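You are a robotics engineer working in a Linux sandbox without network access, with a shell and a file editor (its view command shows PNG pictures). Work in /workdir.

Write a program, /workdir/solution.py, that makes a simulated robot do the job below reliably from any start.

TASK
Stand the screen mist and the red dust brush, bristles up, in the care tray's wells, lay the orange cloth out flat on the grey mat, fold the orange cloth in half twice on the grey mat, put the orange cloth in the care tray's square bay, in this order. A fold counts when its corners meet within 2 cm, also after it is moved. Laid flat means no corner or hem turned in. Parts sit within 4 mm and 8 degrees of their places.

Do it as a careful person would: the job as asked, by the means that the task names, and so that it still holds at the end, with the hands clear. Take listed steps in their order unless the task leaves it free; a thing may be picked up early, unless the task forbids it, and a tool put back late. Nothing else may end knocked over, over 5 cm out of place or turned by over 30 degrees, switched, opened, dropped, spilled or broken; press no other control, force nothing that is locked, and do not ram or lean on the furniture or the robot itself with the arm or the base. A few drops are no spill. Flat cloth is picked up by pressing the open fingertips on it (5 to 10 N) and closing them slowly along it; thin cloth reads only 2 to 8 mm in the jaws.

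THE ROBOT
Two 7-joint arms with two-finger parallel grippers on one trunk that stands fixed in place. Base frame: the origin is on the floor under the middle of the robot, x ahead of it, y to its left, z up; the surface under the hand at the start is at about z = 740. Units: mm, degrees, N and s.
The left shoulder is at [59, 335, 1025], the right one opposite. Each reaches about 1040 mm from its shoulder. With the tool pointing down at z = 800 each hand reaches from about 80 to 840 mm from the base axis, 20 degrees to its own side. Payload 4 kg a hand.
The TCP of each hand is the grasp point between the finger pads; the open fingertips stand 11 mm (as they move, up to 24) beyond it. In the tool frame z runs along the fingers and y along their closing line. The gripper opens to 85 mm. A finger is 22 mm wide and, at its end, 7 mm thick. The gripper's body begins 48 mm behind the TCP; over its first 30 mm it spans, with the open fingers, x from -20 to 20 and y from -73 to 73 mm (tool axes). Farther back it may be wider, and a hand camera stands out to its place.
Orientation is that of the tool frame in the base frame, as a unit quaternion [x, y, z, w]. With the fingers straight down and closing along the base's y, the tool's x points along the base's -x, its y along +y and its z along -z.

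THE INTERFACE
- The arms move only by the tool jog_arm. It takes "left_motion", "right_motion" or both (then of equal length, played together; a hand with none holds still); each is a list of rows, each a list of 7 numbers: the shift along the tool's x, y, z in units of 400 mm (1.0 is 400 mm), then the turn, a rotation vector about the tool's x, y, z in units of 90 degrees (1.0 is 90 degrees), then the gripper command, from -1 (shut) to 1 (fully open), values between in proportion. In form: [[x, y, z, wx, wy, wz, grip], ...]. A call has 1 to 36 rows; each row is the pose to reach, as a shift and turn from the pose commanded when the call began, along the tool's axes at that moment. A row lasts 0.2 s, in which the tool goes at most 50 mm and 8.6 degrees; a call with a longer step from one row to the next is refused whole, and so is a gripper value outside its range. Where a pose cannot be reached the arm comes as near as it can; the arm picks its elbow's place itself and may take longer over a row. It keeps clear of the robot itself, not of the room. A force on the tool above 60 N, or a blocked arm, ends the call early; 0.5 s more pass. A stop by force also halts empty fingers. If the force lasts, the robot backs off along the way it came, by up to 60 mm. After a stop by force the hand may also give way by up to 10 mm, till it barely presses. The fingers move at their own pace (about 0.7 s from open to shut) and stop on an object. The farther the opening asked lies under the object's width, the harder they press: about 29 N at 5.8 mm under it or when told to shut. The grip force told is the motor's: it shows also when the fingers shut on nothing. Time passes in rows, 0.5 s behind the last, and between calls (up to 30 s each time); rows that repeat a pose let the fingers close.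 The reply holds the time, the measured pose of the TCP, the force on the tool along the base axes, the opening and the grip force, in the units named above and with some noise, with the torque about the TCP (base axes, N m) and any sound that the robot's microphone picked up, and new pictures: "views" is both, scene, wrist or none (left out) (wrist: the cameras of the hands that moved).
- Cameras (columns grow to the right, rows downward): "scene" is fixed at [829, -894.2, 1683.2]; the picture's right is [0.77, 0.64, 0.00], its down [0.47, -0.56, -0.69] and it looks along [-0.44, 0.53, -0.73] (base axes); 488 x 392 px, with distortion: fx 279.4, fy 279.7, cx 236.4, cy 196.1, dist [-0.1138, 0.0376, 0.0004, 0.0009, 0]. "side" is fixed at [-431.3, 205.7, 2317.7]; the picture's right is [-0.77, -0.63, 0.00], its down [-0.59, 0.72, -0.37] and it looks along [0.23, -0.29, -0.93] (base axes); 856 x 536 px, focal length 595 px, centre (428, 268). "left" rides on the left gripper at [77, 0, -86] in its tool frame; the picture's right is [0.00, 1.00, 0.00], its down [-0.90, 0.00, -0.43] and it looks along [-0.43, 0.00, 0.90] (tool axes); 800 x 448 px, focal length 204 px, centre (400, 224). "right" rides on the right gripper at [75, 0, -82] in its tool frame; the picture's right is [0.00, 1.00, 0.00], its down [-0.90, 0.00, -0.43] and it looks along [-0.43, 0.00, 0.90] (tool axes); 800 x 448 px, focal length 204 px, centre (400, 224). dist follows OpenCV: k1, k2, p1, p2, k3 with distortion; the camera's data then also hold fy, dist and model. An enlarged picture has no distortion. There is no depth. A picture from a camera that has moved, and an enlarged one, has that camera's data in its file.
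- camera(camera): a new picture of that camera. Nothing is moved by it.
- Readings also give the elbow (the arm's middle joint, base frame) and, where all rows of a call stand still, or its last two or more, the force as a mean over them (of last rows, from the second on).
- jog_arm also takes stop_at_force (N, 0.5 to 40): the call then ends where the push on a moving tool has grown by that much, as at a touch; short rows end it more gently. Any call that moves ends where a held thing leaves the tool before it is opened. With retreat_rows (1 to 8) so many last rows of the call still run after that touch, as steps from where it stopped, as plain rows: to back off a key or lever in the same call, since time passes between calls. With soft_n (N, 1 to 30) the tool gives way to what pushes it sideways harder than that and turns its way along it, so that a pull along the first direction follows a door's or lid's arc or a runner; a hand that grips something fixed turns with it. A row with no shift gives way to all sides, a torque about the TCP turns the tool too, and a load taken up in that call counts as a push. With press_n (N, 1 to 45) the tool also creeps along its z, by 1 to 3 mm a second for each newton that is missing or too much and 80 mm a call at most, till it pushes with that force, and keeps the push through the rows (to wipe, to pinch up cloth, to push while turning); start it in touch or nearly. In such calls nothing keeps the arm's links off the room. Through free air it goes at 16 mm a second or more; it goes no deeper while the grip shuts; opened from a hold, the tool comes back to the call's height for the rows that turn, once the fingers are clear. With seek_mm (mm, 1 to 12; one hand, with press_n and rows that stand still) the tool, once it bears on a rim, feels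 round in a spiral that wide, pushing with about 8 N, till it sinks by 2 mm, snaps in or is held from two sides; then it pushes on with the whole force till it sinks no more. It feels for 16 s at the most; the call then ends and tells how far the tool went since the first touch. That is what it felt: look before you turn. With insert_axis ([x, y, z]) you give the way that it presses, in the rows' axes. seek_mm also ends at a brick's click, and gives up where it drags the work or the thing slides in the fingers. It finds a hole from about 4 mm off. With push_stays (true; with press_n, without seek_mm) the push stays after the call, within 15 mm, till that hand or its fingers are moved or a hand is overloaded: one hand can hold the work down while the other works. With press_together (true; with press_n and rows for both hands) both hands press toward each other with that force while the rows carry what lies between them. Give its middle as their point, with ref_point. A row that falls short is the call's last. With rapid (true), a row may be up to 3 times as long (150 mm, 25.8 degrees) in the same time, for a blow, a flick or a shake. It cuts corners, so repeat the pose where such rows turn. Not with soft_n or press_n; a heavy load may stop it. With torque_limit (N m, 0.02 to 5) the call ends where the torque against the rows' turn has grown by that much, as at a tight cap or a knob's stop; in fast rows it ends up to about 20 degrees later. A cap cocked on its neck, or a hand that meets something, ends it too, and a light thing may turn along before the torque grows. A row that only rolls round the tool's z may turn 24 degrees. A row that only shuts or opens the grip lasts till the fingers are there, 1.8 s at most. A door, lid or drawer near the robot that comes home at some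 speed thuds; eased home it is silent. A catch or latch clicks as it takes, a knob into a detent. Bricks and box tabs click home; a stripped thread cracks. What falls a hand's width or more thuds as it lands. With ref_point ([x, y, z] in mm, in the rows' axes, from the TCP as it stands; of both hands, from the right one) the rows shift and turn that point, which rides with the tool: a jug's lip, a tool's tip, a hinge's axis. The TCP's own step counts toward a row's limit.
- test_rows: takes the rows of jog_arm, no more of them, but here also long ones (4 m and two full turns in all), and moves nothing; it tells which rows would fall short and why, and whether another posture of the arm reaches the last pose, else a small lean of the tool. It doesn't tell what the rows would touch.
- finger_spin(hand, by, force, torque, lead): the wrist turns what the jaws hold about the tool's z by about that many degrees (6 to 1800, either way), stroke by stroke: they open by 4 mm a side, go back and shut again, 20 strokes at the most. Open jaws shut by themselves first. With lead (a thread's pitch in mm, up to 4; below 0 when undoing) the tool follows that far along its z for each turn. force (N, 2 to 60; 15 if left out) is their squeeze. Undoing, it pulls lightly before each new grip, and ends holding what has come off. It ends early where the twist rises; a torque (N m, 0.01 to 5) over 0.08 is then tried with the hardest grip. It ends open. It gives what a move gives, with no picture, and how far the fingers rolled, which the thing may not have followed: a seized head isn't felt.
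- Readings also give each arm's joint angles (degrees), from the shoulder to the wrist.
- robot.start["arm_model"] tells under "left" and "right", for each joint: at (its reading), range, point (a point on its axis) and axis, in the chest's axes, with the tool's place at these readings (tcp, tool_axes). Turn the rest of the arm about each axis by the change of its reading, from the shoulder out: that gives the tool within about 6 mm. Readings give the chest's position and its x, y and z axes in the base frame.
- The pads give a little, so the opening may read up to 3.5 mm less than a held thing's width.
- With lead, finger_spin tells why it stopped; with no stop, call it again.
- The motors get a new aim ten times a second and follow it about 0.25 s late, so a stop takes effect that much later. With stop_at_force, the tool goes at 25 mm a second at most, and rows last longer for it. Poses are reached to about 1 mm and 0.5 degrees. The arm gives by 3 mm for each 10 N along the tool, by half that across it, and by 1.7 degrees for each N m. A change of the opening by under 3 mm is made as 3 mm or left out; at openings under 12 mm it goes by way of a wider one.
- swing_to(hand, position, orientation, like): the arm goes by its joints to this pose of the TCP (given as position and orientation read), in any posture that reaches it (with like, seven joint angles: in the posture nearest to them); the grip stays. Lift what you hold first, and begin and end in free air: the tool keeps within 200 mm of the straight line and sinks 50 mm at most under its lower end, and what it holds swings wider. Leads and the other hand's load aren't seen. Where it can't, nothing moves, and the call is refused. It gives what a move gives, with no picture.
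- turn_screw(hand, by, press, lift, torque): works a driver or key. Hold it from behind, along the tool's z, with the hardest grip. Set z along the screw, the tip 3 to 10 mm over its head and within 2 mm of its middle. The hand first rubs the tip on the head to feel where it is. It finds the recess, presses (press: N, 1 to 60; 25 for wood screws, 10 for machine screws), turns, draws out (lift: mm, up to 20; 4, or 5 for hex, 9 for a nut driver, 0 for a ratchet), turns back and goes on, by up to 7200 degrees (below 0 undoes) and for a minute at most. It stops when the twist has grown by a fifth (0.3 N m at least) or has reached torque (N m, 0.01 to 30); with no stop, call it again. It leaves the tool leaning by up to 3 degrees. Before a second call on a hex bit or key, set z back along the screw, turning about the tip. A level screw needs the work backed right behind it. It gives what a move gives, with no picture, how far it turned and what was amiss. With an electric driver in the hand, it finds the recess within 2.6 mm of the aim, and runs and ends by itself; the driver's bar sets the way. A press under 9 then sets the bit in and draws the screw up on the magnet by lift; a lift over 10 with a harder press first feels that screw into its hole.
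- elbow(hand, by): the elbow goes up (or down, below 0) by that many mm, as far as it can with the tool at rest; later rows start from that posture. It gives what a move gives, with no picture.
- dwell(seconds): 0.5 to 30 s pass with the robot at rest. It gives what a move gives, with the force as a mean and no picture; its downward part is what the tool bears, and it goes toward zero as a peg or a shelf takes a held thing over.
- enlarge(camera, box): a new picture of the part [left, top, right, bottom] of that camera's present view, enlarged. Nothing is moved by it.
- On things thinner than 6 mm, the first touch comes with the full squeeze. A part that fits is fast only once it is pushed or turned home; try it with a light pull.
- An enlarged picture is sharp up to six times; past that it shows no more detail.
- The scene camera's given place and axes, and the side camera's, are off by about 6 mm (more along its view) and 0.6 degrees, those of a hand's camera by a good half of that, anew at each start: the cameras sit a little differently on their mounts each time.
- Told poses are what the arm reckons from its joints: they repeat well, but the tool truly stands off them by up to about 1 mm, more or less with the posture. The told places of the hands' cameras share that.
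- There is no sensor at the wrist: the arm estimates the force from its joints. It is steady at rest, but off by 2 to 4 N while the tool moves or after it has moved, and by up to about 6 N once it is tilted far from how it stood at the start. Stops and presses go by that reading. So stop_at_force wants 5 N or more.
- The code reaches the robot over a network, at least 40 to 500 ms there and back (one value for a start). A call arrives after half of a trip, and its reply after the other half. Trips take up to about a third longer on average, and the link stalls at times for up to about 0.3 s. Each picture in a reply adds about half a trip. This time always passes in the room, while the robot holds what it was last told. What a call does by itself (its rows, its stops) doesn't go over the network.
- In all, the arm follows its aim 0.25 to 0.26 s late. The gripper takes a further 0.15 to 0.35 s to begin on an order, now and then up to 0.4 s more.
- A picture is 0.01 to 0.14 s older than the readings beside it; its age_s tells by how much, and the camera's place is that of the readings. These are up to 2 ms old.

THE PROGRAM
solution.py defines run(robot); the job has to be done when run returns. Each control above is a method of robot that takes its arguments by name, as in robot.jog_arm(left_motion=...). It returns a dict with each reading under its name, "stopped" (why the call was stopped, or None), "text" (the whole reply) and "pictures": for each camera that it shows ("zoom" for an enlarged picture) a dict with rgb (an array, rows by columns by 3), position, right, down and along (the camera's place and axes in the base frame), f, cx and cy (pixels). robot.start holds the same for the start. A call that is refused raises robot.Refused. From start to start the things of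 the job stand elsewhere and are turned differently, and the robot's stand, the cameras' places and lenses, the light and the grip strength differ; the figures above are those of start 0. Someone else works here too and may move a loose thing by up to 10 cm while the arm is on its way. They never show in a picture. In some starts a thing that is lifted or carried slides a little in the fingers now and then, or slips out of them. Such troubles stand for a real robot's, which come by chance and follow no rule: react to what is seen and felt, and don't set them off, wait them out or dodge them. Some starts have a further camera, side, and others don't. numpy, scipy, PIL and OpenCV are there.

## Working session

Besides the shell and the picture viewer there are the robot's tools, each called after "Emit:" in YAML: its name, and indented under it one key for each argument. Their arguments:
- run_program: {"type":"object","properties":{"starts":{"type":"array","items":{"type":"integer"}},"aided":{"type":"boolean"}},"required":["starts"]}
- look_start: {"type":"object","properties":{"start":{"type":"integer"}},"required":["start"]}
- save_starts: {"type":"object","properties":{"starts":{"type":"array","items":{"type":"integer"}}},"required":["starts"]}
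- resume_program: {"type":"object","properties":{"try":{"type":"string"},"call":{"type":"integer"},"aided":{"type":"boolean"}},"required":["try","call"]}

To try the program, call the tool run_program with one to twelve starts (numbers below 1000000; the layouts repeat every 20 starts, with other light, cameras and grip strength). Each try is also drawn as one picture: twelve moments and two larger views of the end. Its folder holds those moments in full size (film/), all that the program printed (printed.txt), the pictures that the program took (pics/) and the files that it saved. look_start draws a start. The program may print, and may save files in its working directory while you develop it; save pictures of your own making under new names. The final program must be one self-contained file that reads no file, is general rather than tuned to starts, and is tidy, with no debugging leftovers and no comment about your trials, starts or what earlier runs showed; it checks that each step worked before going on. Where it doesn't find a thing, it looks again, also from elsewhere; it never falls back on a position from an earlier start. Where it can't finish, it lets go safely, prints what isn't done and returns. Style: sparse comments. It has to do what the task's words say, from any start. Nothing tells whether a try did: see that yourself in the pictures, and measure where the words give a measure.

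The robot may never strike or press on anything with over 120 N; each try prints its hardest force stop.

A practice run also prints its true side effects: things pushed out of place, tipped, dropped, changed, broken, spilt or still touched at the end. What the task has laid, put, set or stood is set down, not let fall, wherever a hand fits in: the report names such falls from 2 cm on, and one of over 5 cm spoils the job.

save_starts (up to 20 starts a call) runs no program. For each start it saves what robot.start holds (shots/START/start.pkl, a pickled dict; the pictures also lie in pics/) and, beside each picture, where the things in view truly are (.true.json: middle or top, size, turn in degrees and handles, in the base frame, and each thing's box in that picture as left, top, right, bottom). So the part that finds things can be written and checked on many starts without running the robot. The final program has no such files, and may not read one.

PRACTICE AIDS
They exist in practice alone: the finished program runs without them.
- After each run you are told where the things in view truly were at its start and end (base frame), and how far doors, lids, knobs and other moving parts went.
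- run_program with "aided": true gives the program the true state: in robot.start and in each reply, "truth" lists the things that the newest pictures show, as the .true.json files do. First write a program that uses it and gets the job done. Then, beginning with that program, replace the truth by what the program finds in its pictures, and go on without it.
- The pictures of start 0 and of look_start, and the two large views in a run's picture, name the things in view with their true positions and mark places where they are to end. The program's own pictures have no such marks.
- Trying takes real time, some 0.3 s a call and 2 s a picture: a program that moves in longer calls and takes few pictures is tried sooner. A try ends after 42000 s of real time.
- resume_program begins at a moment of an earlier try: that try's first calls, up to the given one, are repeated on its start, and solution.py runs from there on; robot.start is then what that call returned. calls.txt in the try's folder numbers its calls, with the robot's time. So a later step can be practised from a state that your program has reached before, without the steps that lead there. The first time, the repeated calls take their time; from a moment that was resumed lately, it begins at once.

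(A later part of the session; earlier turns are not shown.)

```bash
cd /workdir && cat src/vis.py src/shape.py
```

```text
def project(pic, points):
    d = np.asarray(points, float) - pic["position"]
    depth = np.maximum(d @ pic["along"], 1e-3)
    x, y = (d @ pic["right"]) / depth, (d @ pic["down"]) / depth
    if pic.get("dist") is not None:
        k1, k2, p1, p2, k3 = pic["dist"]
        r2 = np.minimum(x * x + y * y, 6.0)
        grow = 1 + r2 * (k1 + r2 * (k2 + r2 * k3))
        x, y = x * grow + 2 * p1 * x * y + p2 * (r2 + 2 * x * x), y * grow + 2 * p2 * x * y + p1 * (r2 + 2 * y * y)
    return np.stack([pic["cx"] + pic["f"] * x, pic["cy"] + pic.get("fy", pic["f"]) * y], -1)


def lift_to(xy, z):
    xy = np.asarray(xy, float)
    return np.concatenate([xy, np.broadcast_to(z, xy.shape[:-1])[..., None]], -1)


def sample(pic, image, points):
    """The image's values where the points show; NaN outside the picture."""
    uv = project(pic, points) - 0.5
    return ndimage.map_coordinates(image, [uv[..., 1], uv[..., 0]], order=1, cval=np.nan)


def remounted(pic, fix):
    """The picture with its camera shifted (mm) and turned (degrees) along its own axes."""
    axes = np.array([pic["right"], pic["down"], pic["along"]])
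    right, down, along = Rotation.from_rotvec(fix[3:], degrees=True).as_matrix().T @ axes
    return dict(pic, position=pic["position"] + fix[:3] @ axes, right=right, down=down, along=along)


def channels(rgb, blur=0.7):
    return np.moveaxis(cv2.GaussianBlur(rgb.astype(np.float32), (0, 0), blur), -1, 0)


def warmth(rgb, blur=0.7):
    """Below zero on the green bench, near zero on grey, above zero on orange and red."""
    r, g, _ = channels(rgb, blur)
    return (r - g) / (r + g + 8)


def green(rgb):
    r, g, b = channels(rgb)
    return (g - r > 0.14 * (r + g + 8)) & (g > b)


def grey(rgb):
    r, g, b = channels(rgb)
    return (np.abs(r - g) < 0.1 * (r + g)) & (np.abs(b - g) < 0.16 * (b + g)) & (g > 48)


def orange(rgb):
    r, g, b = channels(rgb)
    return (r - g > 0.04 * (r + g + 8)) & (r - b > 0.24 * (r + b + 8)) & (g > 0.28 * r)


def disc(radius):
    size = 2 * int(round(radius)) + 1
    return cv2.getStructuringElement(cv2.MORPH_ELLIPSE, (size, size))


def morph(mask, how, radius):
    return cv2.morphologyEx(mask.astype(np.uint8), how, disc(radius)) > 0


def largest(mask):
    labels, count = ndimage.label(mask)
    return labels == 1 + np.argmax(np.bincount(labels.ravel())[1:]) if count else mask


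def hull_of(mask):
    out = np.zeros(mask.shape, np.uint8)
    if mask.any():
        cv2.fillConvexPoly(out, cv2.convexHull(cv2.findNonZero(mask.astype(np.uint8))), 1)
    return out > 0


class Chart:
    """A grid on a level; rows run along x, columns along y."""

    def __init__(self, middle, half, z, cell=1.0):
        self.cell, self.z = cell, z
        self.origin = np.asarray(middle[:2], float) - half
        self.shape = tuple((2 * np.asarray(half) / cell).astype(int) + 1)
        self.xy = self.origin + np.moveaxis(np.indices(self.shape), 0, -1) * cell

    def draw(self, pic, image=None, z=None):
        uv = project(pic, lift_to(self.xy, self.z if z is None else z)).clip(-9, 9999).astype(np.float32) - 0.5
        return cv2.remap(pic["rgb"] if image is None else image, uv[..., 0], uv[..., 1], cv2.INTER_LINEAR)

    def mask(self, pic, test, z=None):
        return self.draw(pic, test(pic["rgb"]).astype(np.float32), z) > 0.5

    def read(self, image, xy):
        cells = np.moveaxis((np.asarray(xy, float) - self.origin) / self.cell, -1, 0)
        return ndimage.map_coordinates(image.astype(np.float32), cells.reshape(2, -1), order=1).reshape(cells.shape[1:])

    def outline(self, mask):
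        """The border of the mask as points 1 mm apart, counterclockwise."""
        found, _ = cv2.findContours(mask.astype(np.uint8), cv2.RETR_EXTERNAL, cv2.CHAIN_APPROX_NONE)
        line = self.origin + max(found, key=len)[:, 0, ::-1] * self.cell
        if cv2.contourArea(line.astype(np.float32), True) < 0:
            line = line[::-1]
        line = ndimage.gaussian_filter1d(line, 1.0 / self.cell, axis=0, mode="wrap")
        line = np.vstack([line, line[:1]])
        run = np.r_[0, np.cumsum(np.linalg.norm(np.diff(line, axis=0), axis=1))]
        return np.stack([np.interp(np.arange(0, run[-1]), run, line[:, k]) for k in (0, 1)], 1)


class Frame:
    """A place and heading on the bench, with half a length and half a width."""

    def __init__(self, middle, angle, half=(0.0, 0.0)):
        self.middle, self.angle, self.half = np.array(middle[:2], float), float(angle), np.array(half, float)
        self.axes = np.array([toward(angle), toward(angle + 90)])

    @classmethod
    def around(cls, points, near=0.0):
        box = cv2.boxPoints(cv2.minAreaRect(np.asarray(points, np.float32))).astype(float)
        frame = cls(box.mean(0), near + wrap(heading(box[1] - box[0]) - near, 90))
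        frame.half = np.abs(frame.local(box)).mean(0)
        return frame

    def world(self, *uv):
        return self.middle + np.asarray(uv[0] if len(uv) == 1 else uv, float) @ self.axes

    def local(self, xy):
        return (np.asarray(xy, float)[..., :2] - self.middle) @ self.axes.T

    def outside(self, xy):
        return (np.abs(self.local(xy)) - self.half).max(-1)

    def corners(self, margin=0.0):
        return self.world(np.array([[-1, -1], [1, -1], [1, 1], [-1, 1]]) * (self.half + margin))


def normal(v):
    return np.stack([-v[..., 1], v[..., 0]], -1)


def angle_from(u, v):
    """Counterclockwise, from 0 to 360."""
    return np.degrees(np.arctan2((normal(u) * v).sum(-1), (u * v).sum(-1))) % 360


def line_through(points):
    """Middle and direction of the line through the points, from first to last, and their largest miss."""
    middle = points.mean(0)
    way = np.linalg.svd(points - middle, full_matrices=False)[2][0]
    way *= np.sign(way @ (points[-1] - points[0]))
    return middle, way, float(np.abs((points - middle) @ normal(way)).max())


def crossing(p, u, q, v):
    return p + u * ((q - p) @ normal(v)) / (u @ normal(v))


class Corner:
    """A point of the outline with its two legs; doubt stays under 1 for a corner of the cloth that lies flat and free."""

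    def __init__(self, sight, index):
        legs = [line_through(sight.walk(index, way, 5, 28)) for way in (1, -1)]
        self.legs = [leg[1] for leg in legs]
        self.inward = unit(self.legs[0] + self.legs[1])
        angle = float(angle_from(*self.legs))
        self.tip = crossing(*legs[0][:2], *legs[1][:2]) if 50 < angle < 130 else sight.line[index]
        grid = np.array([(a, b) for a in range(4, 27, 2) for b in range(4, 27, 2) if a + b < 36])
        blunt = np.linalg.norm(sight.line - self.tip, axis=1).min()
        self.doubt = norm([(angle - 90) / 12, blunt / 8, max(leg[2] for leg in legs) / 4,
                           sight.roughness(self.tip + grid @ np.array(self.legs))])

    def leg_to(self, xy):
        """Which leg points toward xy, and by how many degrees it misses."""
        off = [abs(wrap(heading(xy[:2] - self.tip) - heading(leg))) for leg in self.legs]
        return int(np.argmin(off)), min(off)


class Sight:
    """The cloth as the pictures show it: its outline on the bench and its corners."""

    def __init__(self, pics, chart, hidden=()):
        self.chart = chart
        self.mask = largest(morph(np.all([chart.mask(pic, orange) for pic in pics], 0), cv2.MORPH_OPEN, 1))
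        self.area = self.mask.sum() * chart.cell ** 2
        if self.area < 2000:
            raise GiveUp("the orange cloth was not found")
        self.open = self.area / CLOTH ** 2
        self.line = chart.outline(self.mask)
        self.shades = []
        for pic in pics:
            r, g, b = channels(chart.draw(pic), 1.3)
            hue = (r - b) / (r + b + 8)
            self.shades.append((np.log(r + g + 8), hue - np.median(hue[self.mask])))
        bend = angle_from(np.roll(self.line, -20, 0) - self.line, np.roll(self.line, 20, 0) - self.line)
        peaks = np.flatnonzero((bend == ndimage.minimum_filter1d(bend, 31, mode="wrap")) & (bend < 155))
        corners = [Corner(self, i) for i in peaks if all(norm(self.line[i] - p[:2]) > 90 for p in hidden)]
        self.corners = sorted(corners, key=lambda corner: corner.doubt)

    def walk(self, index, way, first, last):
        return self.line[(index + way * np.arange(first, last)) % len(self.line)]

    def roughness(self, points):
        """How unevenly the cloth is shaded at the points, in the best of the pictures."""
        seen = [[self.chart.read(image, points) for image in shade] for shade in self.shades]
        return min(norm([light.std() / 0.09, hue.std() / 0.04, hue.mean() / 0.15]) for light, hue in seen)

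    def covers(self, points):
        return self.chart.read(self.mask, points) > 0.5

    def pairs(self, spent):
        """Corners that may be neighbours, the likeliest first; of each two, the one on the robot's left first."""
        found = []
        for a in self.corners:
            for b in self.corners:
                gap = norm(a.tip - b.tip)
                if a.tip[1] - b.tip[1] > 120 and 165 < gap < 345:
                    off = (self.line - a.tip) @ normal(unit(b.tip - a.tip))
                    used = sum(any(norm(c.tip - p) < 90 for p in spent) for c in (a, b))
                    found.append((0.6 * (min(a.doubt, 3) + min(b.doubt, 3)) + abs(gap - 295) / 40
                                  + min(off.max(), -off.min()) / 30 + (0, 0.7, 2.2)[used], a, b))
        return [(a, b) for _, a, b in sorted(found, key=lambda item: item[0])]

    def tip_toward(self, way):
        return self.line[np.argmax(self.line @ way)]

    def box(self, near):
        """The rectangle round the cloth, and how far the cloth falls short of its worst corner."""
        frame = Frame.around(self.line, near)
        return frame, max(np.linalg.norm(self.line - p, axis=1).min() for p in frame.corners())


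def free_hem(a, b):
    """Whether both corners lie free, a side's length apart, and face each other."""
    return (max(a.doubt, b.doubt) < 1.4 and 235 < norm(a.tip - b.tip) < 320
            and max(a.leg_to(b.tip)[1], b.leg_to(a.tip)[1]) < 27 and a.leg_to(b.tip)[0] != b.leg_to(a.tip)[0])
```

```bash
cd /workdir && cat src/cloth.py
```

```text
class Slipped(Exception):
    pass


def tip_length(opening):
    """How far the fingertips stand beyond the TCP."""
    return np.sqrt(57 ** 2 - (opening / 2 - 6) ** 2) - 33


def to_tip(tilt, opening=0.0):
    """From the TCP to the lowest edge of the fingertips."""
    x, _, z = turn_of(tilt).as_matrix().T
    return z * tip_length(opening) - x * 11 * np.clip(x[2] * 10, -1, 1)


class Pinch:
    """The fingers start span apart along out; the outer one does its share of gathering the cloth."""

    def __init__(self, middle, out, span, share=0.5, tilt=None):
        self.start, self.out, self.span, self.share = np.array(middle[:2], float), unit(out), span, share
        self.end, self.tilt, self.wedge = self.middle(0), tilt, np.zeros(2)

    @classmethod
    def at_hem(cls, outer, inward, span):
        """The outer fingertip stands on outer, and the inner one stays where it is."""
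        return cls(outer + unit(inward) * (span / 2 + 3.5), -inward, span, 1.0)

    @classmethod
    def at_corner(cls, corner, span):
        return [cls.at_hem(corner.tip + corner.inward * 7, corner.inward, span)] + [
            cls.at_hem(corner.tip + corner.legs[leg] * 3 + corner.legs[1 - leg] * 9, corner.legs[leg], span) for leg in (0, 1)]

    @classmethod
    def at_side(cls, sight, corner, partner, span):
        """Closes along the side that leads off from the line to the partner, so that no cloth overhangs the fingers."""
        inward = unit(partner.tip - corner.tip)
        down = normal(inward) * np.sign(normal(inward) @ (sight.line.mean(0) - corner.tip))
        leg = corner.legs[1 - corner.leg_to(partner.tip)[0]]
        way = toward(heading(down) + np.clip(wrap(heading(leg) - heading(down)), -30, 30))
        steps = np.arange(-25.0, 90)
        for inset in (10, 16, 22, 28, 34):
            line = corner.tip + unit(inward - way * (inward @ way)) * inset + steps[:, None] * way
            covered = np.flatnonzero(sight.covers(line))
            if len(covered) > 36:
                return cls.at_hem(line[covered[0]] + way * 5, way, span)
        return cls.at_corner(corner, span)[0]

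    def middle(self, opening):
        return self.start - self.out * (self.span - opening) * (self.share - 0.5)

    def footprint(self):
        return self.start + np.linspace(-0.55, 0.4, 20)[:, None] * self.span * self.out


class Hands(Eyes):
    """Pinches, carries and lets go of cloth."""

    def __init__(self, robot):
        super().__init__(robot)
        self.grips = {}

    def level_tilt(self, h, places, yaw, height=50):
        """Both fingertips level, and the hand pitched as far as it needs to reach the places; None if it can't."""
        for pitch in np.arange(0, 41, 2.0):
            if all(self.arms[h].slack(at(p, self.z + height) - to_tip((yaw, pitch)), (yaw, pitch)) > 9 for p in places):
                return vec(yaw, pitch, 0)
        return None

    def aim(self, h, pinch):
        """Gives the pinch a tilt for this hand; tells whether the hand reaches it."""
        away = heading(pinch.start - self.arms[h].shoulder[:2])
        pinch.tilt = self.level_tilt(h, [pinch.start, pinch.end], away + wrap(heading(pinch.out) + 90 - away, 180))
        return pinch.tilt is not None

    def best_pinch(self, h, sight, pinches):
        """The pinch on the smoothest cloth that the hand reaches well, or None."""
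        costs = [(sight.roughness(k.footprint()) + k.tilt[1] / 15 + 0.15 * i, i) for i, k in enumerate(pinches) if self.aim(h, k)]
        return pinches[min(costs)[1]] if costs else None

    def clash(self, pinches):
        """Whether the two hands or their cameras would come too near to each other."""
        left, right = (at(pinches[h].end, 0) + turn_of(pinches[h].tilt).apply([[0, 0, -110], [77, 0, -110], [0, 0, -300]])
                       for h in HANDS)
        return (np.linalg.norm(left[:, None] - right, axis=2) < np.array([[150, 100, 0], [100, 75, 0], [0, 0, 170]])).any()

    def touch_down(self, places, tilts, openings, clear=90):
        """Brings the parted fingertips down to just over the places."""
        def pose(h, height):
            return at(places[h], self.z + height) - to_tip(tilts[h], openings[h]), tilts[h], openings[h]

        def over(h):
            p = pose(h, clear)[0]
            return p, self.lean_to_reach(h, p, tilts[h], spare=5), openings[h]

        if (self.run({h: [over(h), pose(h, 50)] for h in places})
                and self.run({h: [pose(h, 18), pose(h, 4)] for h in places}, step=25)):
            return True
        self.rise(places)
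        return False

    def pinch(self, pinches, press=9):
        """Presses the open fingertips on the cloth and closes them along it; tells whether all hands hold it."""
        if not self.touch_down({h: k.start - k.wedge * 13 for h, k in pinches.items()},
                               {h: k.tilt for h, k in pinches.items()}, {h: k.span for h, k in pinches.items()}):
            return False
        self.run({h: [(None,)] * 4 + [(self.pos(h) + at(k.wedge * 10, 0),)] for h, k in pinches.items()}, step=3, press_n=press)
        if any(k.wedge.any() for k in pinches.values()):
            hops = {h: UP * 5 * norm(k.wedge) for h, k in pinches.items()}
            self.run({h: [(self.pos(h) + hops[h],), (self.pos(h) + hops[h] + at(k.wedge * 3, 0),)]
                      for h, k in pinches.items()}, step=3)
            self.run({h: [(None,)] for h in pinches}, hold=4, press_n=press)
        for _ in range(5):
            wide = {h: min(self.width(h), k.span) for h, k in pinches.items()}
            shares = np.linspace(1, 0, int(max(wide.values()) / 6) + 2)[1:]
            if self.run({h: [(self.pos(h) + at(k.middle(w) - k.middle(wide[h]), 0), None, w) for w in shares * wide[h]]
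                         for h, k in pinches.items()}, hold=3, press_n=press):
                break
        for h, k in pinches.items():
            self.grips[h] = k
        self.run({h: [(self.pos(h) + UP * 20,)] for h in pinches}, step=10, hold=1)
        if all(self.holds(h) for h in pinches):
            return True
        self.unpinch(pinches)
        return False

    def holds(self, h):
        return self.width(h) > 0.6

    def tip(self, h):
        return self.pos(h) + to_tip(self.tilt(h))

    def rise(self, hands, height=120):
        paths = {}
        for h in hands:
            p = at(self.pos(h), max(self.pos(h)[2], self.z + height))
            paths[h] = [(p, self.lean_to_reach(h, p, self.tilt(h)))]
        self.run(paths)

    def tip_pose(self, h, u, v, height, yaw, pitch=0.0):
        """The pose that has the shut fingertips over this place of the mat."""
        tip = at(self.mat.world(u, v), self.z + height)
        tilt = self.reachable(h, tip + UP * 24, yaw, pitch)
        return tip - to_tip(tilt), tilt

    def lifted(self, h, height):
        tip = at(self.tip(h), self.z + height)
        tilt = self.lean_to_reach(h, tip + UP * 24, self.tilt(h))
        return tip - to_tip(tilt), tilt

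    def carry(self, paths, step=40, hold=0):
        if not self.run(paths, step=step, hold=hold) or not all(self.holds(h) for h in paths):
            raise Slipped

    def unpinch(self, hands, pull=0.0):
        """Presses the pleat down and draws it open again, as the pinch in reverse."""
        self.run({h: [(self.pos(h) - UP * (self.tip(h)[2] - self.z - 3),)] for h in hands}, step=10)
        self.run({h: [(None,)] for h in hands}, hold=3, press_n=5)
        paths = {}
        for h in hands:
            k = self.grips.pop(h)
            out = at(toward(heading(k.out) + self.tilt(h)[0] - k.tilt[0]), 0)
            paths[h] = [(self.pos(h) + out * w * (k.share - 0.5), None, w) for w in np.linspace(0, k.span + 5, 10)[1:]]
            paths[h] += [(paths[h][-1][0] + out * s,) for s in np.arange(6, pull + 1, 6)]
        self.run(paths, hold=1, press_n=5)
        self.run({h: [(self.pos(h) + UP * 30,)] for h in hands}, step=15)

    def let_go(self, hands):
        """Opens the hands where they are, low over the bench, and lifts them off."""
        self.run({h: [(None, None, 50)] for h in hands}, hold=3)
        self.rise(hands)
        for h in hands:
            self.grips.pop(h, None)

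    def recover(self):
        """After a slip, trails what still hangs from the hands onto the mat and lets go."""
        held = [h for h in self.grips if self.holds(h)]
        free = [h for h in HANDS if h not in held]
        if free:
            self.rise(free, 200)
            self.run({h: [(*self.rest_pose(h), 85)] for h in free})
        if held:
            paths = {}
            for h in held:
                u, v = self.mat.local(self.tip(h))
                drop = self.tip(h)[2] - self.z
                u = np.clip(u + np.sign(-u) * drop * 0.7, -120, 100) if len(held) > 1 else np.clip(u, -100, 60)
                v = np.clip(v + (len(held) == 1) * SIDE[h] * drop * 0.7, -220, 160)
                paths[h] = [self.tip_pose(h, u, v, 14, self.tilt(h)[0])]
            self.run(paths, step=32)
            self.let_go(held)
        self.grips = {}

    def look(self):
        """Shows the cloth to the cameras of the hands that are free."""
        hands = [h for h in HANDS if h not in self.grips]
        paths = {}
        for h in hands:
            p = at(self.mat.world(-90, 165 * SIDE[h] - (25 if len(hands) > 1 else 105 * SIDE[h])), self.z + 320)
            low = at(self.pos(h), max(self.pos(h)[2], self.z + 130))
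            paths[h] = [(low, self.lean_to_reach(h, low, self.tilt(h))), (p, self.reachable(h, p, self.mat.angle, 8), 85)]
        self.run(paths, hold=1)
        area = lift_to(Frame(self.mat.world(-15, -90), self.mat.angle, (225, 340)).corners(), self.z)
        chart = Chart(self.mat.world(0, -90), vec(300, 440), self.z + 1)
        return Sight([self.picture(h, area) for h in hands], chart, [self.tip(h) for h in self.grips])


class Cloth(Hands):
    """Lays the cloth out flat."""

    def stretch(self):
        """Draws the hands apart until the cloth between them is taut, and tells how far apart that is."""
        across = self.tip("left") - self.tip("right")
        more = unit(across) * max(390 - norm(across), 20) / 2
        self.run({h: [(self.pos(h) + SIDE[h] * more,)] for h in HANDS}, step=2, stop_at_force=5)
        if not all(self.holds(h) for h in HANDS):
            raise Slipped
        return norm(self.tip("left") - self.tip("right"))

    def lay_away(self):
        """Lifts the cloth between both hands and lays it down away from the robot; tells where they let go."""
        across = self.tip("left")[:2] - self.tip("right")[:2]
        turn = wrap(self.mat.angle + 90 - heading(across))
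        yaws = {h: np.clip(self.tilt(h)[0] + turn, -100, 100) for h in HANDS}
        end = np.clip(780 - self.mat.middle[0], 85, 115)

        def poses(width, *places):
            shift = min(0.0, 150 - width / 2)
            return {h: [self.tip_pose(h, u, shift + SIDE[h] * width / 2, z, yaws[h]) for u, z in places] for h in HANDS}

        high = poses(max(norm(across), 190), (-90, 315), (-150, 315))
        self.carry({h: [self.lifted(h, 170)] + high[h] for h in HANDS}, hold=1)
        self.carry(poses(self.stretch() - 8, (end - 265, 265), (end - 50, 50), (end, 14)), step=32)
        places = [self.tip(h)[:2] for h in HANDS]
        self.let_go(HANDS)
        return places

    def trail(self):
        """Hangs the cloth from the right hand and trails it across the mat."""
        lane, yaw = np.clip(600 - self.mat.middle[0], -100, -40), np.clip(self.tilt("right")[0], -45, 60)
        aside = at(self.mat.world(-120, 400), self.z + 360)
        path = [self.lifted("right", 200)] + [self.tip_pose("right", lane, v, z, yaw) for v, z in ((40, 420), (150, 410))]
        self.run({"right": path, "left": [(aside, self.reachable("left", aside, 0))]}, step=40, hold=2)
        if not self.holds("right"):
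            raise Slipped
        self.carry({"right": [self.tip_pose("right", lane, v, z, yaw)
                              for v, z in ((110, 350), (-135, 80), (-205, 18), (-235, 9))]}, step=32)

    def pinch_end(self, h, sight, anchor, weight, misses):
        """Pinches a corner that looks free and lies far from the anchor."""
        ranked = sorted(sight.corners, key=lambda c: min(c.doubt, 3) - norm(c.tip - anchor) * weight)
        for corner in ranked[misses // 3 % 2:]:
            pinch = self.best_pinch(h, sight, Pinch.at_corner(corner, SPANS[misses % 3]))
            if pinch and (h == "right" or norm(pinch.end - anchor) > 130):
                return self.pinch({h: pinch})
        return False

    def open_up(self, sight, misses):
        """From a heap to a cloth that has hung from both hands; tells where they let go."""
        aside = at(self.mat.world(-120, 400), self.z + 360)
        self.go("left", aside, self.reachable("left", aside, 0))
        if not self.pinch_end("right", sight, sight.line.mean(0), 1 / 60, misses):
            return None
        self.trail()
        for attempt in range(4):
            if self.pinch_end("left", self.look(), self.tip("right")[:2], 1 / 35, attempt):
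                return self.lay_away()
        self.let_go(["right"])
        return []

    def lay_flat(self, span):
        """Lifts the cloth by its near corners and lays it flat toward the robot."""
        hang = CLOTH - span - 8
        end = self.centre() - CLOTH / 2 + span + 30
        yaws = {h: self.mat.angle + 90 * np.sign(self.tilt(h)[0]) for h in HANDS}

        def poses(width, *places):
            return {h: [self.tip_pose(h, u, SIDE[h] * width / 2, z, yaws[h]) for u, z in places] for h in HANDS}

        high = poses(norm(self.tip("left") - self.tip("right")), (-60, hang + 55))
        self.carry({h: [self.lifted(h, 110)] + high[h] for h in HANDS})
        width = self.stretch() - 8
        self.carry(poses(width, (end + hang + 70, hang + 35)), hold=2)
        self.carry(poses(width, (end + hang + 45, hang - 5), (end + 40, 55), (end - 12, 34), (end - 4, 14), (end, 3)), step=28)
        self.unpinch(HANDS, 12)

    def turn_out(self, sight, spent, misses):
        """Lays the cloth out by two of its corners; tells where it was left untidy, None after a miss."""
        span = SPANS[misses % 3]
        for left, right in sight.pairs(spent)[misses // 3 % 2:]:
            pinches = {"left": Pinch.at_side(sight, left, right, span), "right": Pinch.at_side(sight, right, left, span)}
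            if all(self.aim(h, k) for h, k in pinches.items()) and not self.clash(pinches):
                if not self.pinch(pinches):
                    return None
                if free_hem(left, right) and all(k.out @ self.mat.axes[0] < -0.5 for k in pinches.values()):
                    self.lay_flat(span)
                    return []
                return self.lay_away()
        return self.open_up(sight, misses)

    def tug(self, sight, end, pull):
        """Draws the corners of the near (-1) or far (1) hem apart and away from the cloth's middle."""
        square = sight.box(self.mat.angle)[0]
        out = square.axes[0] * end
        tips = {h: sight.tip_toward(out + square.axes[1] * SIDE[h]) for h in HANDS}
        across, slack = unit(tips["left"] - tips["right"]), np.clip(CLOTH - norm(tips["left"] - tips["right"]), 0, 50)
        starts = {h: tips[h] - out * 11 - across * SIDE[h] * 20 for h in HANDS}
        moves = {h: out * pull + across * SIDE[h] * (slack / 2 + 1) for h in HANDS}
        tilts = {h: self.level_tilt(h, [starts[h], starts[h] + moves[h]], square.angle) for h in HANDS}
        if all(tilt is not None for tilt in tilts.values()) and self.touch_down(starts, tilts, dict.fromkeys(HANDS, 20), 60):
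            self.run({h: [(None,)] * 4 + [(self.pos(h) + at(moves[h], 0),)] for h in HANDS}, step=5, press_n=6)
            self.run({h: [(self.pos(h) + UP * 45,)] for h in HANDS}, step=25)

    def smooth(self, sight):
        """Draws the rucks out by the near corners, then by the far ones, and so brings the cloth to its place."""
        for end, beyond in ((-1, 12), (1, 0)):
            square = sight.box(self.mat.angle)[0]
            hem = end * self.mat.local(square.middle)[0] + square.half[0]
            self.tug(sight, end, np.clip(end * self.centre() + CLOTH / 2 + beyond - hem, CLOTH - 2 * square.half[0] + 8, 70))
            sight = self.look()
        return sight

    def centre(self):
        """Where along the mat the cloth's middle is to lie: nearer to the robot on a far mat."""
        return float(np.clip(650 - self.mat.middle[0], -24, 0))

    def flat(self, sight):
        """Whether the cloth lies on the mat at its full size, with no corner or hem turned in."""
        square, gap = sight.box(self.mat.angle)
        return (square.half.min() > CLOTH / 2 - 4.5 and gap < 10 and sight.area > 3.84 * square.half.prod()
                and self.mat.outside(sight.line).max() < 0 and abs(square.angle - self.mat.angle) < 15)

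    def spread(self):
        """Works on the cloth until it lies flat, and tells the square that it covers."""
        misses, spent = 0, []
        for _ in range(ROUNDS):
            sight = self.look()
            for _ in range(2):
                square, gap = sight.box(self.mat.angle)
                if (self.flat(sight) or spent or sight.open < 0.76 or gap > 28 or square.half.min() < 120
                        or abs(square.angle - self.mat.angle) > 15):
                    break
                before, sight = sight, self.smooth(sight)
                if sight.open < before.open + 0.015:
                    break
            if self.flat(sight):
                return sight.box(self.mat.angle)[0]
            try:
                done = self.turn_out(sight, spent, misses) if sight.open > 0.4 else self.open_up(sight, misses)
            except Slipped:
                self.recover()
                done = []
            misses, spent = (misses + 1, spent) if done is None else (0, done)
        raise GiveUp("the cloth does not lie flat")
```

```bash
cd /workdir && cat src/fold.py src/rig.py src/bench.py; cat src/dev.py src/blog.py src/exp16.py src/guard.py
```

```text
def rolled(tilt, way, angle):
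    """The tilt with the wrist swung toward way, about the fingertips."""
    turned = tilt_of(Rotation.from_rotvec(at(normal(way), 0) * angle, degrees=True) * turn_of(tilt))
    turned[0] = tilt[0] + wrap(turned[0] - tilt[0])
    return turned


class Folder(Cloth):
    """Folds the cloth by lifting it along its middle line, and puts it away."""

    def ridge_pose(self, h, xy, z, tilt, way, roll=0.0, opening=None):
        """The fingertips over xy and clear of z; for more reach the hand rolls about the ridge that it holds."""
        side = np.sign(way @ (self.arms[h].shoulder[:2] - xy))
        for extra in np.arange(0, 46, 3.0):
            leaned = rolled(tilt, way, roll + side * extra)
            x, y, fingers = turn_of(leaned).as_matrix().T
            p = at(xy, z + 11 * abs(x[2]) + ((opening or 0) / 2 + 7) * abs(y[2])) - fingers * tip_length(opening or 0)
            if self.arms[h].slack(p, leaned) > 12:
                return p, leaned, opening
        p = at(xy, z + 8) - turn_of(tilt).apply([0, 0, tip_length(opening or 0)])
        return p, self.lean_to_reach(h, p, tilt), opening

    def lay_down(self, ends, tilts, way, course, floor, roll=0.0):
        """Trails the cloth along the course (way to go, height, share of the roll), then slips the fingers off it."""
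        def pose(h, back, height, share, opening=None):
            return self.ridge_pose(h, ends[h] - way * back, floor + height, tilts[h], way, roll * share, opening)

        self.carry({h: [pose(h, *course[0])] for h in ends}, step=25, hold=1)
        self.carry({h: [pose(h, *point) for point in course[1:] + [(0, 7, 1)]] for h in ends}, step=20)
        wide = 40 if roll else 50
        paths = {h: [pose(h, -w / 2, 7, 1, w) for w in range(10, wide + 1, 10)]
                 + [pose(h, -wide / 2 - on, 7 + up, 1, wide) for on, up in ((0, 0), (15, 20), (25, 55))] for h in ends}
        if not self.run(paths, step=12):
            self.run({h: [(self.pos(h) + UP * 5, None, wide)] for h in ends}, hold=3)
            self.rise(ends)
        self.grips = {}

    def lay_ridge(self, middle, way, hang, drag, spread):
        """Lifts the ridge that the hands hold, and lays it down along way with its middle at that place."""
        tips = {h: (self.pos(h) + self.rot(h).apply([0, 0, tip_length(0)]))[:2] for h in HANDS}
        ridge = tips["left"] - tips["right"]
        half = normal(way) * np.sign(normal(way) @ ridge) * (norm(ridge) + spread) / 2
        tilts = {h: k.tilt + vec(wrap(heading(half) - heading(ridge)), 0, 0) for h, k in self.grips.items()}
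        wider = {h: tips[h] + unit(ridge) * SIDE[h] * spread / 2 for h in HANDS}
        self.carry({h: [self.ridge_pose(h, wider[h], self.z + z, self.grips[h].tilt, way) for z in (21, 23, hang + 5)]
                    for h in HANDS}, step=20)
        course = [(hang + 35 + drag, hang + 28, 0), (hang + 25 + drag, hang + 3, 0), (hang - 20 + 0.7 * drag, hang - 32, 0),
                  (50 + 0.6 * drag, 48, 0), (20, 20, 0)]
        self.lay_down({h: middle + half * SIDE[h] for h in HANDS}, tilts, way, course, self.z)

    def fold_once(self, square, span):
        """Lifts the cloth by the middles of its far and near hems and lays it down to the left."""
        pinches = {}
        for h in HANDS:
            place = square.world(SIDE[h] * (square.half[0] - 13), 0)
            tilt = self.level_tilt(h, [place], square.angle, 150)
            if tilt is None:
                return False
            pinches[h] = Pinch(place + to_tip(tilt)[:2] - turn_of(tilt).apply([0, 0, tip_length(0)])[:2], square.axes[1], span, tilt=tilt)
        self.run({h: [(at(k.start, self.z + 170), self.lean_to_reach(h, at(k.start, self.z + 170), k.tilt))] for h, k in pinches.items()})
        if not self.pinch(pinches):
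            return False
        self.lay_ridge(self.mat.world(self.centre(), 60), self.mat.axes[1], square.half[1] - span / 2, 45, 1)
        return True

    def fold_again(self, strip, span):
        """Lifts the doubled cloth across its middle and lays it down toward the robot."""
        along, across = strip.axes
        pinches = {"left": Pinch(strip.world(0, strip.half[1] - 5), along, span, tilt=vec(strip.angle + 90, -14, 0)),
                   "right": Pinch(strip.world(0, 9 - strip.half[1]), along, span, tilt=vec(strip.angle - 90, -18, 0))}
        # The leaning fingers slide in over the open edge, so that they bear on both layers.
        pinches["right"].wedge = across
        self.run({h: [(at(k.start + across * SIDE[h] * 70, self.z + 200), k.tilt)] for h, k in pinches.items()})
        if not self.pinch(pinches):
            return False
        middle = self.mat.world(np.clip(520 - self.mat.middle[0], -130, 0), 0)
        self.lay_ridge(middle, -self.mat.axes[0], strip.half[0] - span / 2, 85, 13)
        return True

    def left_behind(self, place, axes):
        """The share of the mat beside the left fingers, where the cloth's edge lay, that cloth still covers."""
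        points = place + np.mgrid[14:31:2, -16:-4:2].reshape(2, -1).T @ axes
        pic = self.picture("left")
        return np.nanmean(sample(pic, orange(pic["rgb"]) * 1.0, lift_to(points, self.z + 1)))

    def stow(self, packet, bay, span, lean):
        """Scoops the folded cloth up by its creased side and trails it over the tray's rim into the bay."""
        edge, out = packet.world(10, packet.half[1]), packet.axes[1]
        pinch = Pinch.at_hem(edge + out * 6, -out, span)
        tilt = self.level_tilt("left", [pinch.start, pinch.end], packet.angle)
        pinch.tilt = rolled(tilt, out, lean)
        self.go("right", *self.rest_pose("right"))
        if not self.pinch({"left": pinch}, press=11):
            return False
        if self.left_behind(edge, packet.axes) > 0.5:
            self.unpinch(["left"])
            return False
        hang = 2 * packet.half[1] + 2 - span
        self.carry({"left": [self.lifted("left", hang + 14)]}, step=20)
        course = [(hang + 58, hang + 8, 0), (70, hang - 13, 0.3), (45, 56, 0.7), (20, 23, 1)]
        self.lay_down({"left": bay.world(10, hang - packet.half[1] + 6)}, {"left": vec(bay.angle, tilt[1], 0)}, bay.axes[1],
                      course, self.z + 4, 30)
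        return True


class Eyes(Rig):
    """The rig with its hand cameras, calibrated on the mat."""

    def __init__(self, robot):
        super().__init__(robot)
        self.fixes = {h: np.zeros(6) for h in HANDS}
        self.z = BENCH_Z
        self.mat = None

    def raw_picture(self, h):
        return self.call("camera", camera=h)["pictures"][h]

    def picture(self, h, points=None):
        """A picture of the hand's camera, enlarged to the points if there are any."""
        if points is None:
            return remounted(self.raw_picture(h), self.fixes[h])
        first = self.robot.start["pictures"][h]
        carry = self.rot(h) * Rotation.from_quat(self.robot.start[h + "_orientation"]).inv()
        camera = dict(first, **{k: carry.apply(np.array(first[k])) for k in ("right", "down", "along")})
        camera["position"] = self.pos(h) + carry.apply(first["position"] - self.robot.start[h + "_position"])
        uv, size = project(camera, points), np.array(first["rgb"].shape[1::-1])
        low = np.clip(uv.min(0), 0, size - 40)
        box = np.r_[low, np.clip(uv.max(0), low + 40, size)].astype(int).tolist()
        return remounted(self.call("enlarge", camera=h, box=box)["pictures"]["zoom"], self.fixes[h])

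    def rest_pose(self, h):
        return vec(470, 260 * SIDE[h], 1070), (0, 12)

    def lean_to_reach(self, h, p, tilt, spare=18.0):
        """The tilt, leaned away from the shoulder just enough to reach p without folding the wrist too far."""
        arm = self.arms[h]
        away = toward(heading(p - arm.shoulder))
        for extra in np.arange(0, 75, 2.0):
            turn = Rotation.from_rotvec(at((away[1], -away[0]), 0) * extra, degrees=True) * turn_of(tilt)
            fingers = turn.apply([0, 0, 1])
            wrist = p - fingers * arm.hand_length - arm.shoulder
            rise = np.degrees(np.arcsin(wrist[2] / norm(wrist)))
            bend = np.degrees(np.arccos(min(1.0, norm(wrist) / arm.length))) * 1.15
            lean = np.degrees(np.arctan2(fingers[:2] @ away, -fingers[2]))
            if arm.length - norm(wrist) > spare and rise - bend - lean < 15:
                break
        leaned = tilt_of(turn)
        leaned[0] = tilt[0] + wrap(leaned[0] - tilt[0])
        return leaned

    def reachable(self, h, p, yaw, pitch=0.0, spare=18.0):
        return self.lean_to_reach(h, p, (yaw, pitch, 0), spare)

    def survey(self):
        """Brings both arms to their working posture, finds the mat and calibrates the cameras on it."""
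        for h in HANDS:
            p, tilt = self.rest_pose(h)
            if not self.swing(h, p, tilt):
                self.go(h, p, self.tilt(h))
                self.swing(h, p + vec(40, 60 * SIDE[h], 40), tilt)
        views = []
        for shift in (vec(0, 0, 0), vec(130, 0, 30), vec(30, 200, 60), vec(30, -200, 60)):
            self.run({h: [(self.rest_pose(h)[0] + shift, (0, 12), 85)] for h in HANDS})
            views += [(h, self.raw_picture(h)) for h in HANDS]
            self.mat = find_mat([pic for _, pic in views], self.z)
            if self.mat:
                break
        else:
            raise GiveUp("the grey mat was not found")
        for back, out, height, yaw, pitch in ((40, 200, 210, -70, 5), (90, 190, 190, 0, 35), (90, 150, 240, 60, 0)):
            paths = {}
            for h in HANDS:
                p = at(self.mat.world(-back, out * SIDE[h]), self.z + height)
                p[0] = max(p[0], 420 + 2 * pitch)
                paths[h] = [(p, self.reachable(h, p, yaw * SIDE[h], pitch))]
            self.run(paths, hold=1)
            views += [(h, self.raw_picture(h)) for h in HANDS]
        self.mat, self.z, self.fixes = fit_mounts(views, self.mat, self.z)


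def find_mat(pics, z):
    """The wide plain grey patch within the green bench."""
    chart = Chart(vec(650, 0), vec(500, 750), z, 3.0)
    bench = sum(chart.mask(pic, green).astype(int) for pic in pics)
    plain = sum(chart.mask(pic, grey).astype(int) for pic in pics)
    inside = hull_of(morph(bench > 0, cv2.MORPH_OPEN, 4))
    patch = inside & (plain > 0) & (bench == 0)
    room = ndimage.distance_transform_edt(morph(patch, cv2.MORPH_CLOSE, 1)) * chart.cell
    if room.max() < 115:
        return None
    seed = chart.xy[np.unravel_index(room.argmax(), room.shape)]
    worth = np.where(bench > 0, -2.0, patch * 1.0)
    across = np.linspace(-1, 1, 41)
    ring = np.vstack([np.c_[across, across * 0 + s] for s in (-1, 1)] + [np.c_[across * 0 + s, across] for s in (-1, 1)])
    shifts = np.moveaxis(np.mgrid[-90:91:5, -90:91:5], 0, -1).reshape(-1, 1, 2)
    best = (-np.inf, None)
    for angle in range(-44, 46, 2):
        frame = Frame(seed, angle, MAT_HALF)
        fit = (chart.read(worth, frame.world(ring * (MAT_HALF - 7)) + shifts)
               + chart.read(bench > 0, frame.world(ring * (MAT_HALF + 7)) + shifts)).mean(1)
        if fit.max() > best[0]:
            best = (fit.max(), Frame(seed + shifts[fit.argmax(), 0], angle, MAT_HALF))
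    return best[1] if best[0] > 0.7 else None


def mat_edge(pic, mat, z, reach):
    """Points on the level z where the picture turns from the mat's grey to the bench's green."""
    tone, is_grey, is_green = warmth(pic["rgb"]), grey(pic["rgb"]) * 1.0, green(pic["rgb"]) * 1.0
    steps = np.arange(-reach, reach + 0.1, 0.25)
    points = []
    for axis in (0, 1):
        for sign in (-1, 1):
            for along in np.linspace(-0.85, 0.85, 30) * mat.half[1 - axis]:
                uv = np.full((len(steps), 2), along)
                uv[:, axis] = sign * (mat.half[axis] + steps)
                line = lift_to(mat.world(uv), z)
                values = sample(pic, tone, line)
                if np.isnan(values).any() or sample(pic, is_grey, line[:12]).min() < 0.9 \
                        or sample(pic, is_green, line[-12:]).min() < 0.9:
                    continue
                share = np.clip((values - values[-12:].mean()) / (values[:12].mean() - values[-12:].mean()), 0, 1)
                if np.abs(share - 0.5).mean() > 0.3:
                    points.append(line[min(int(round(share.sum() - 0.5)), len(line) - 1)])
    return np.array(points).reshape(-1, 3)


def fit_mounts(views, mat, z):
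    """Refines the mat, the bench's height and both hand cameras' mounts from views of the mat's edge."""
    x = np.r_[mat.middle, mat.angle, mat.half, z, np.zeros(12)]
    prior = np.r_[np.full(3, 1e3), 5, 5, 8, np.tile([3, 3, 3, 0.4, 0.4, 0.4], 2)]
    start = x.copy()

    def unpack(x):
        return Frame(x[:2], x[2], x[3:5]), x[5], {"left": x[6:12], "right": x[12:]}

    def axes_of(pic):
        return np.array([pic["right"], pic["down"], pic["along"]])

    for reach in (16, 9):
        mat, z, fixes = unpack(x)
        seen = []
        for hand, raw in views:
            pic = remounted(raw, fixes[hand])
            seen.append((hand, raw, (mat_edge(pic, mat, z, reach) - pic["position"]) @ axes_of(pic).T))

        def miss(x):
            mat, z, fixes = unpack(x)
            out = [(x - start) / prior]
            for hand, raw, local in seen:
                pic = remounted(raw, fixes[hand])
                d = local @ axes_of(pic)
                out.append(mat.outside(pic["position"] + d * (z - pic["position"][2]) / d[:, 2:]) / 2.0)
            return np.concatenate(out)

        x = optimize.least_squares(miss, x, loss="soft_l1", f_scale=0.5, x_scale=np.minimum(prior, 3)).x
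    return unpack(x)

import time as _time, pickle as _pickle
T0=_time.time()
def log(*a):
    with open('log.txt','a') as f: f.write(' '.join(str(x) for x in a)+'\n')
print=log
def thing(g,name='orange cloth'):
    for t in g.now.get('truth') or []:
        if t['name'] == name:
            return t
def ints(v): return np.round(np.array(v,float)).astype(int).tolist()
_N=[0]
_call=Rig.call
def _logged(self,name,**kw):
    import sys
    f=sys._getframe(1); st=[]
    while f and len(st)<8:
        st.append(f.f_code.co_name); f=f.f_back
    st=[s for s in st if s not in('run','go','picture','raw_picture','<listcomp>','<dictcomp>','<module>','_run_code','_run_module_as_main','wrapped')] or ['run']
    try:
        r=_call(self,name,**kw)
    except self.robot.Refused as e:
        log('   REFUSED',name,'/'.join(st[:2]),e); raise
    _N[0]+=1
    s=f"#{_N[0]} {r.get('time_s')}s/{_time.time()-T0:.0f} {name[:4]} {'<'.join(st[:2])}"
    if name not in('camera','enlarge'):
        for h in HANDS:
            if h+'_motion' in kw or kw.get('hand')==h:
                s+=f" | {h[0]} {ints(self.pos(h))} {ints(self.tilt(h))} w{self.width(h)} F{ints(self.force(h))}"
                if 'press_n' in kw and h+'_ft_torque' in self.now: s+=' T%.2f r%.1f'%(self.rot(h).inv().apply(self.now[h+'_ft_torque'])[0],self.tilt(h)[2])
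    t=thing(self)
    if t and (name!='jog_arm' or getattr(self,'mat',None) is not None): s+=f" C{ints(t['own_corners'])} {t['lies_open']}"
    if r.get('stopped'): s+=' STOP '+r['stopped'][:70]
    for l in r.get('text','').split('\n'):
        if 'reach' in l or 'sound' in l or 'heard' in l: s+=' !! '+l[:150]
    log(s.replace(', ',','))
    for c,pic in (r.get('pictures') or {}).items():
        h=kw.get('camera',c)
        d=dict(pic); d['rgb']=cv2.imencode('.png',pic['rgb'][:,:,::-1])[1]; d['hand']=h
        d['fix']=getattr(self,'fixes',{}).get(h); d['z']=getattr(self,'z',740)
        m=getattr(self,'mat',None); d['mat']=None if m is None else (m.middle,m.angle,m.half)
        d['now']={k:v for k,v in self.now.items() if k not in('pictures','text')}
        _pickle.dump(d,open(f"k{_N[0]:03d}_{st[0]}_{h[0]}.pkl",'wb'))
    return r
Rig.call=_logged

_LP=[[496.5, 220.5, 982.7], [423.0, 181.3, 1081.8], [492.5, 230.8, 1057.7], [421.0, 185.7, 1076.3], [485.5, 396.7, 1055.6], [537.0, 272.3, 976.4], [422.7, 181.4, 1084.9], [482.7, 249.8, 1027.5], [474.1, 265.2, 1056.4], [541.6, 315.7, 978.0], [489.2, 355.9, 1081.4], [511.3, 363.3, 1003.5], [493.0, 328.9, 1016.8], [483.8, 247.8, 1065.2], [469.6, 272.5, 1011.9], [501.0, 319.5, 1053.9], [517.4, 165.9, 1002.7], [485.1, 245.6, 1035.5], [482.4, 250.6, 1047.6], [525.1, 509.6, 1039.6]]
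def start_index(robot):
    return int(np.argmin(np.linalg.norm(np.array(_LP)-np.array(robot.start['left_position']),axis=1)))

def _wrap(cls,name,before=None):
    f=getattr(cls,name)
    def wrapped(self,*a,**k):
        if before: before(self,*a,**k)
        r=f(self,*a,**k); log('>>',name,r if isinstance(r,(bool,type(None))) else round(r,2) if isinstance(r,float) else '')
        return r
    setattr(cls,name,wrapped)
def _pb(self,pinches,**k):
    for h,p in pinches.items(): log('   PINCH',h,'start',ints(p.start),'out',int(heading(p.out)),'span',p.span,'share',p.share,'tilt',ints(p.tilt))
_wrap(Hands,'pinch',_pb)
for n in('lay_flat','open_up','lay_away','trail','smooth','stretch'): _wrap(Cloth,n)
for n in('fold_once','fold_again','stow','left_behind'): _wrap(Folder,n)
_wrap(Hands,'recover')
_look=Hands.look
CAP=[1e9]
def _lk(self):
    if self.now['time_s']>CAP[0]: raise GiveUp('cap')
    s=_look(self); t=thing(self); sq,gap=s.box(self.mat.angle)
    log('OPEN %d/%d'%(100*s.open,100*t['lies_open'] if t else 0),'box',ints(self.mat.local(sq.middle)),int(sq.angle),np.round(sq.half,1).tolist(),'gap %.1f fill %.3f'%(gap,s.area/4/sq.half.prod()))
    return s
Hands.look=_lk
def corners_now(g):
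    t=thing(g); return np.array(t['own_corners']) if t else np.zeros((4,3))
def spread4(g):
    c=corners_now(g); return int(max(norm(a-b) for a in c for b in c))
def pairs2(g):
    c=corners_now(g); return min(([int(norm(c[a]-c[b])),int(norm(c[d]-c[e]))] for a,b,d,e in((0,1,2,3),(0,3,1,2))),key=max)
def top(g,bay):
    p=at(bay.middle-vec(60,0),g.z+260); g.go('left',p,g.reachable('left',p,0),85)
    g.picture('left',lift_to(Frame(bay.middle,0,(120,120)).corners(),g.z))

def run(robot):
    g=Folder(robot); g.survey(); m=g.mat; bay=Frame(m.world(-11,310),m.angle,(95,95))
    CAP[0]=260
    try:
        for a in range(3):
            sq=g.spread(); log('FLAT',ints(corners_now(g)))
            if g.fold_once(sq,(46,76)[a%2]): break
        else: return
        CAP[0]=1e9
        for a in range(2):
            st=g.look().box(m.angle)[0]; log('FOLD1',pairs2(g))
            if st.half[1]>90 or st.half[0]<135: return
            if g.fold_again(st,(46,76)[a%2]): break
        else: return
        for a in range(2):
            pk=g.look().box(m.angle)[0]; log('FOLD2',spread4(g),ints(corners_now(g)))
            if pk.half.max()>95: return
            if g.stow(pk,bay,(52,66)[a],3): break
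        else: return
        top(g,bay); log('STOWED',spread4(g),ints(corners_now(g)-at(bay.middle,744)))
    except GiveUp as e: log('GIVEUP',e)
    except Slipped: log('SLIPPED'); g.recover(); g.look()

_run=run
def run(robot):
    try: _run(robot)
    except Exception:
        import traceback; log('CRASH',traceback.format_exc())
```

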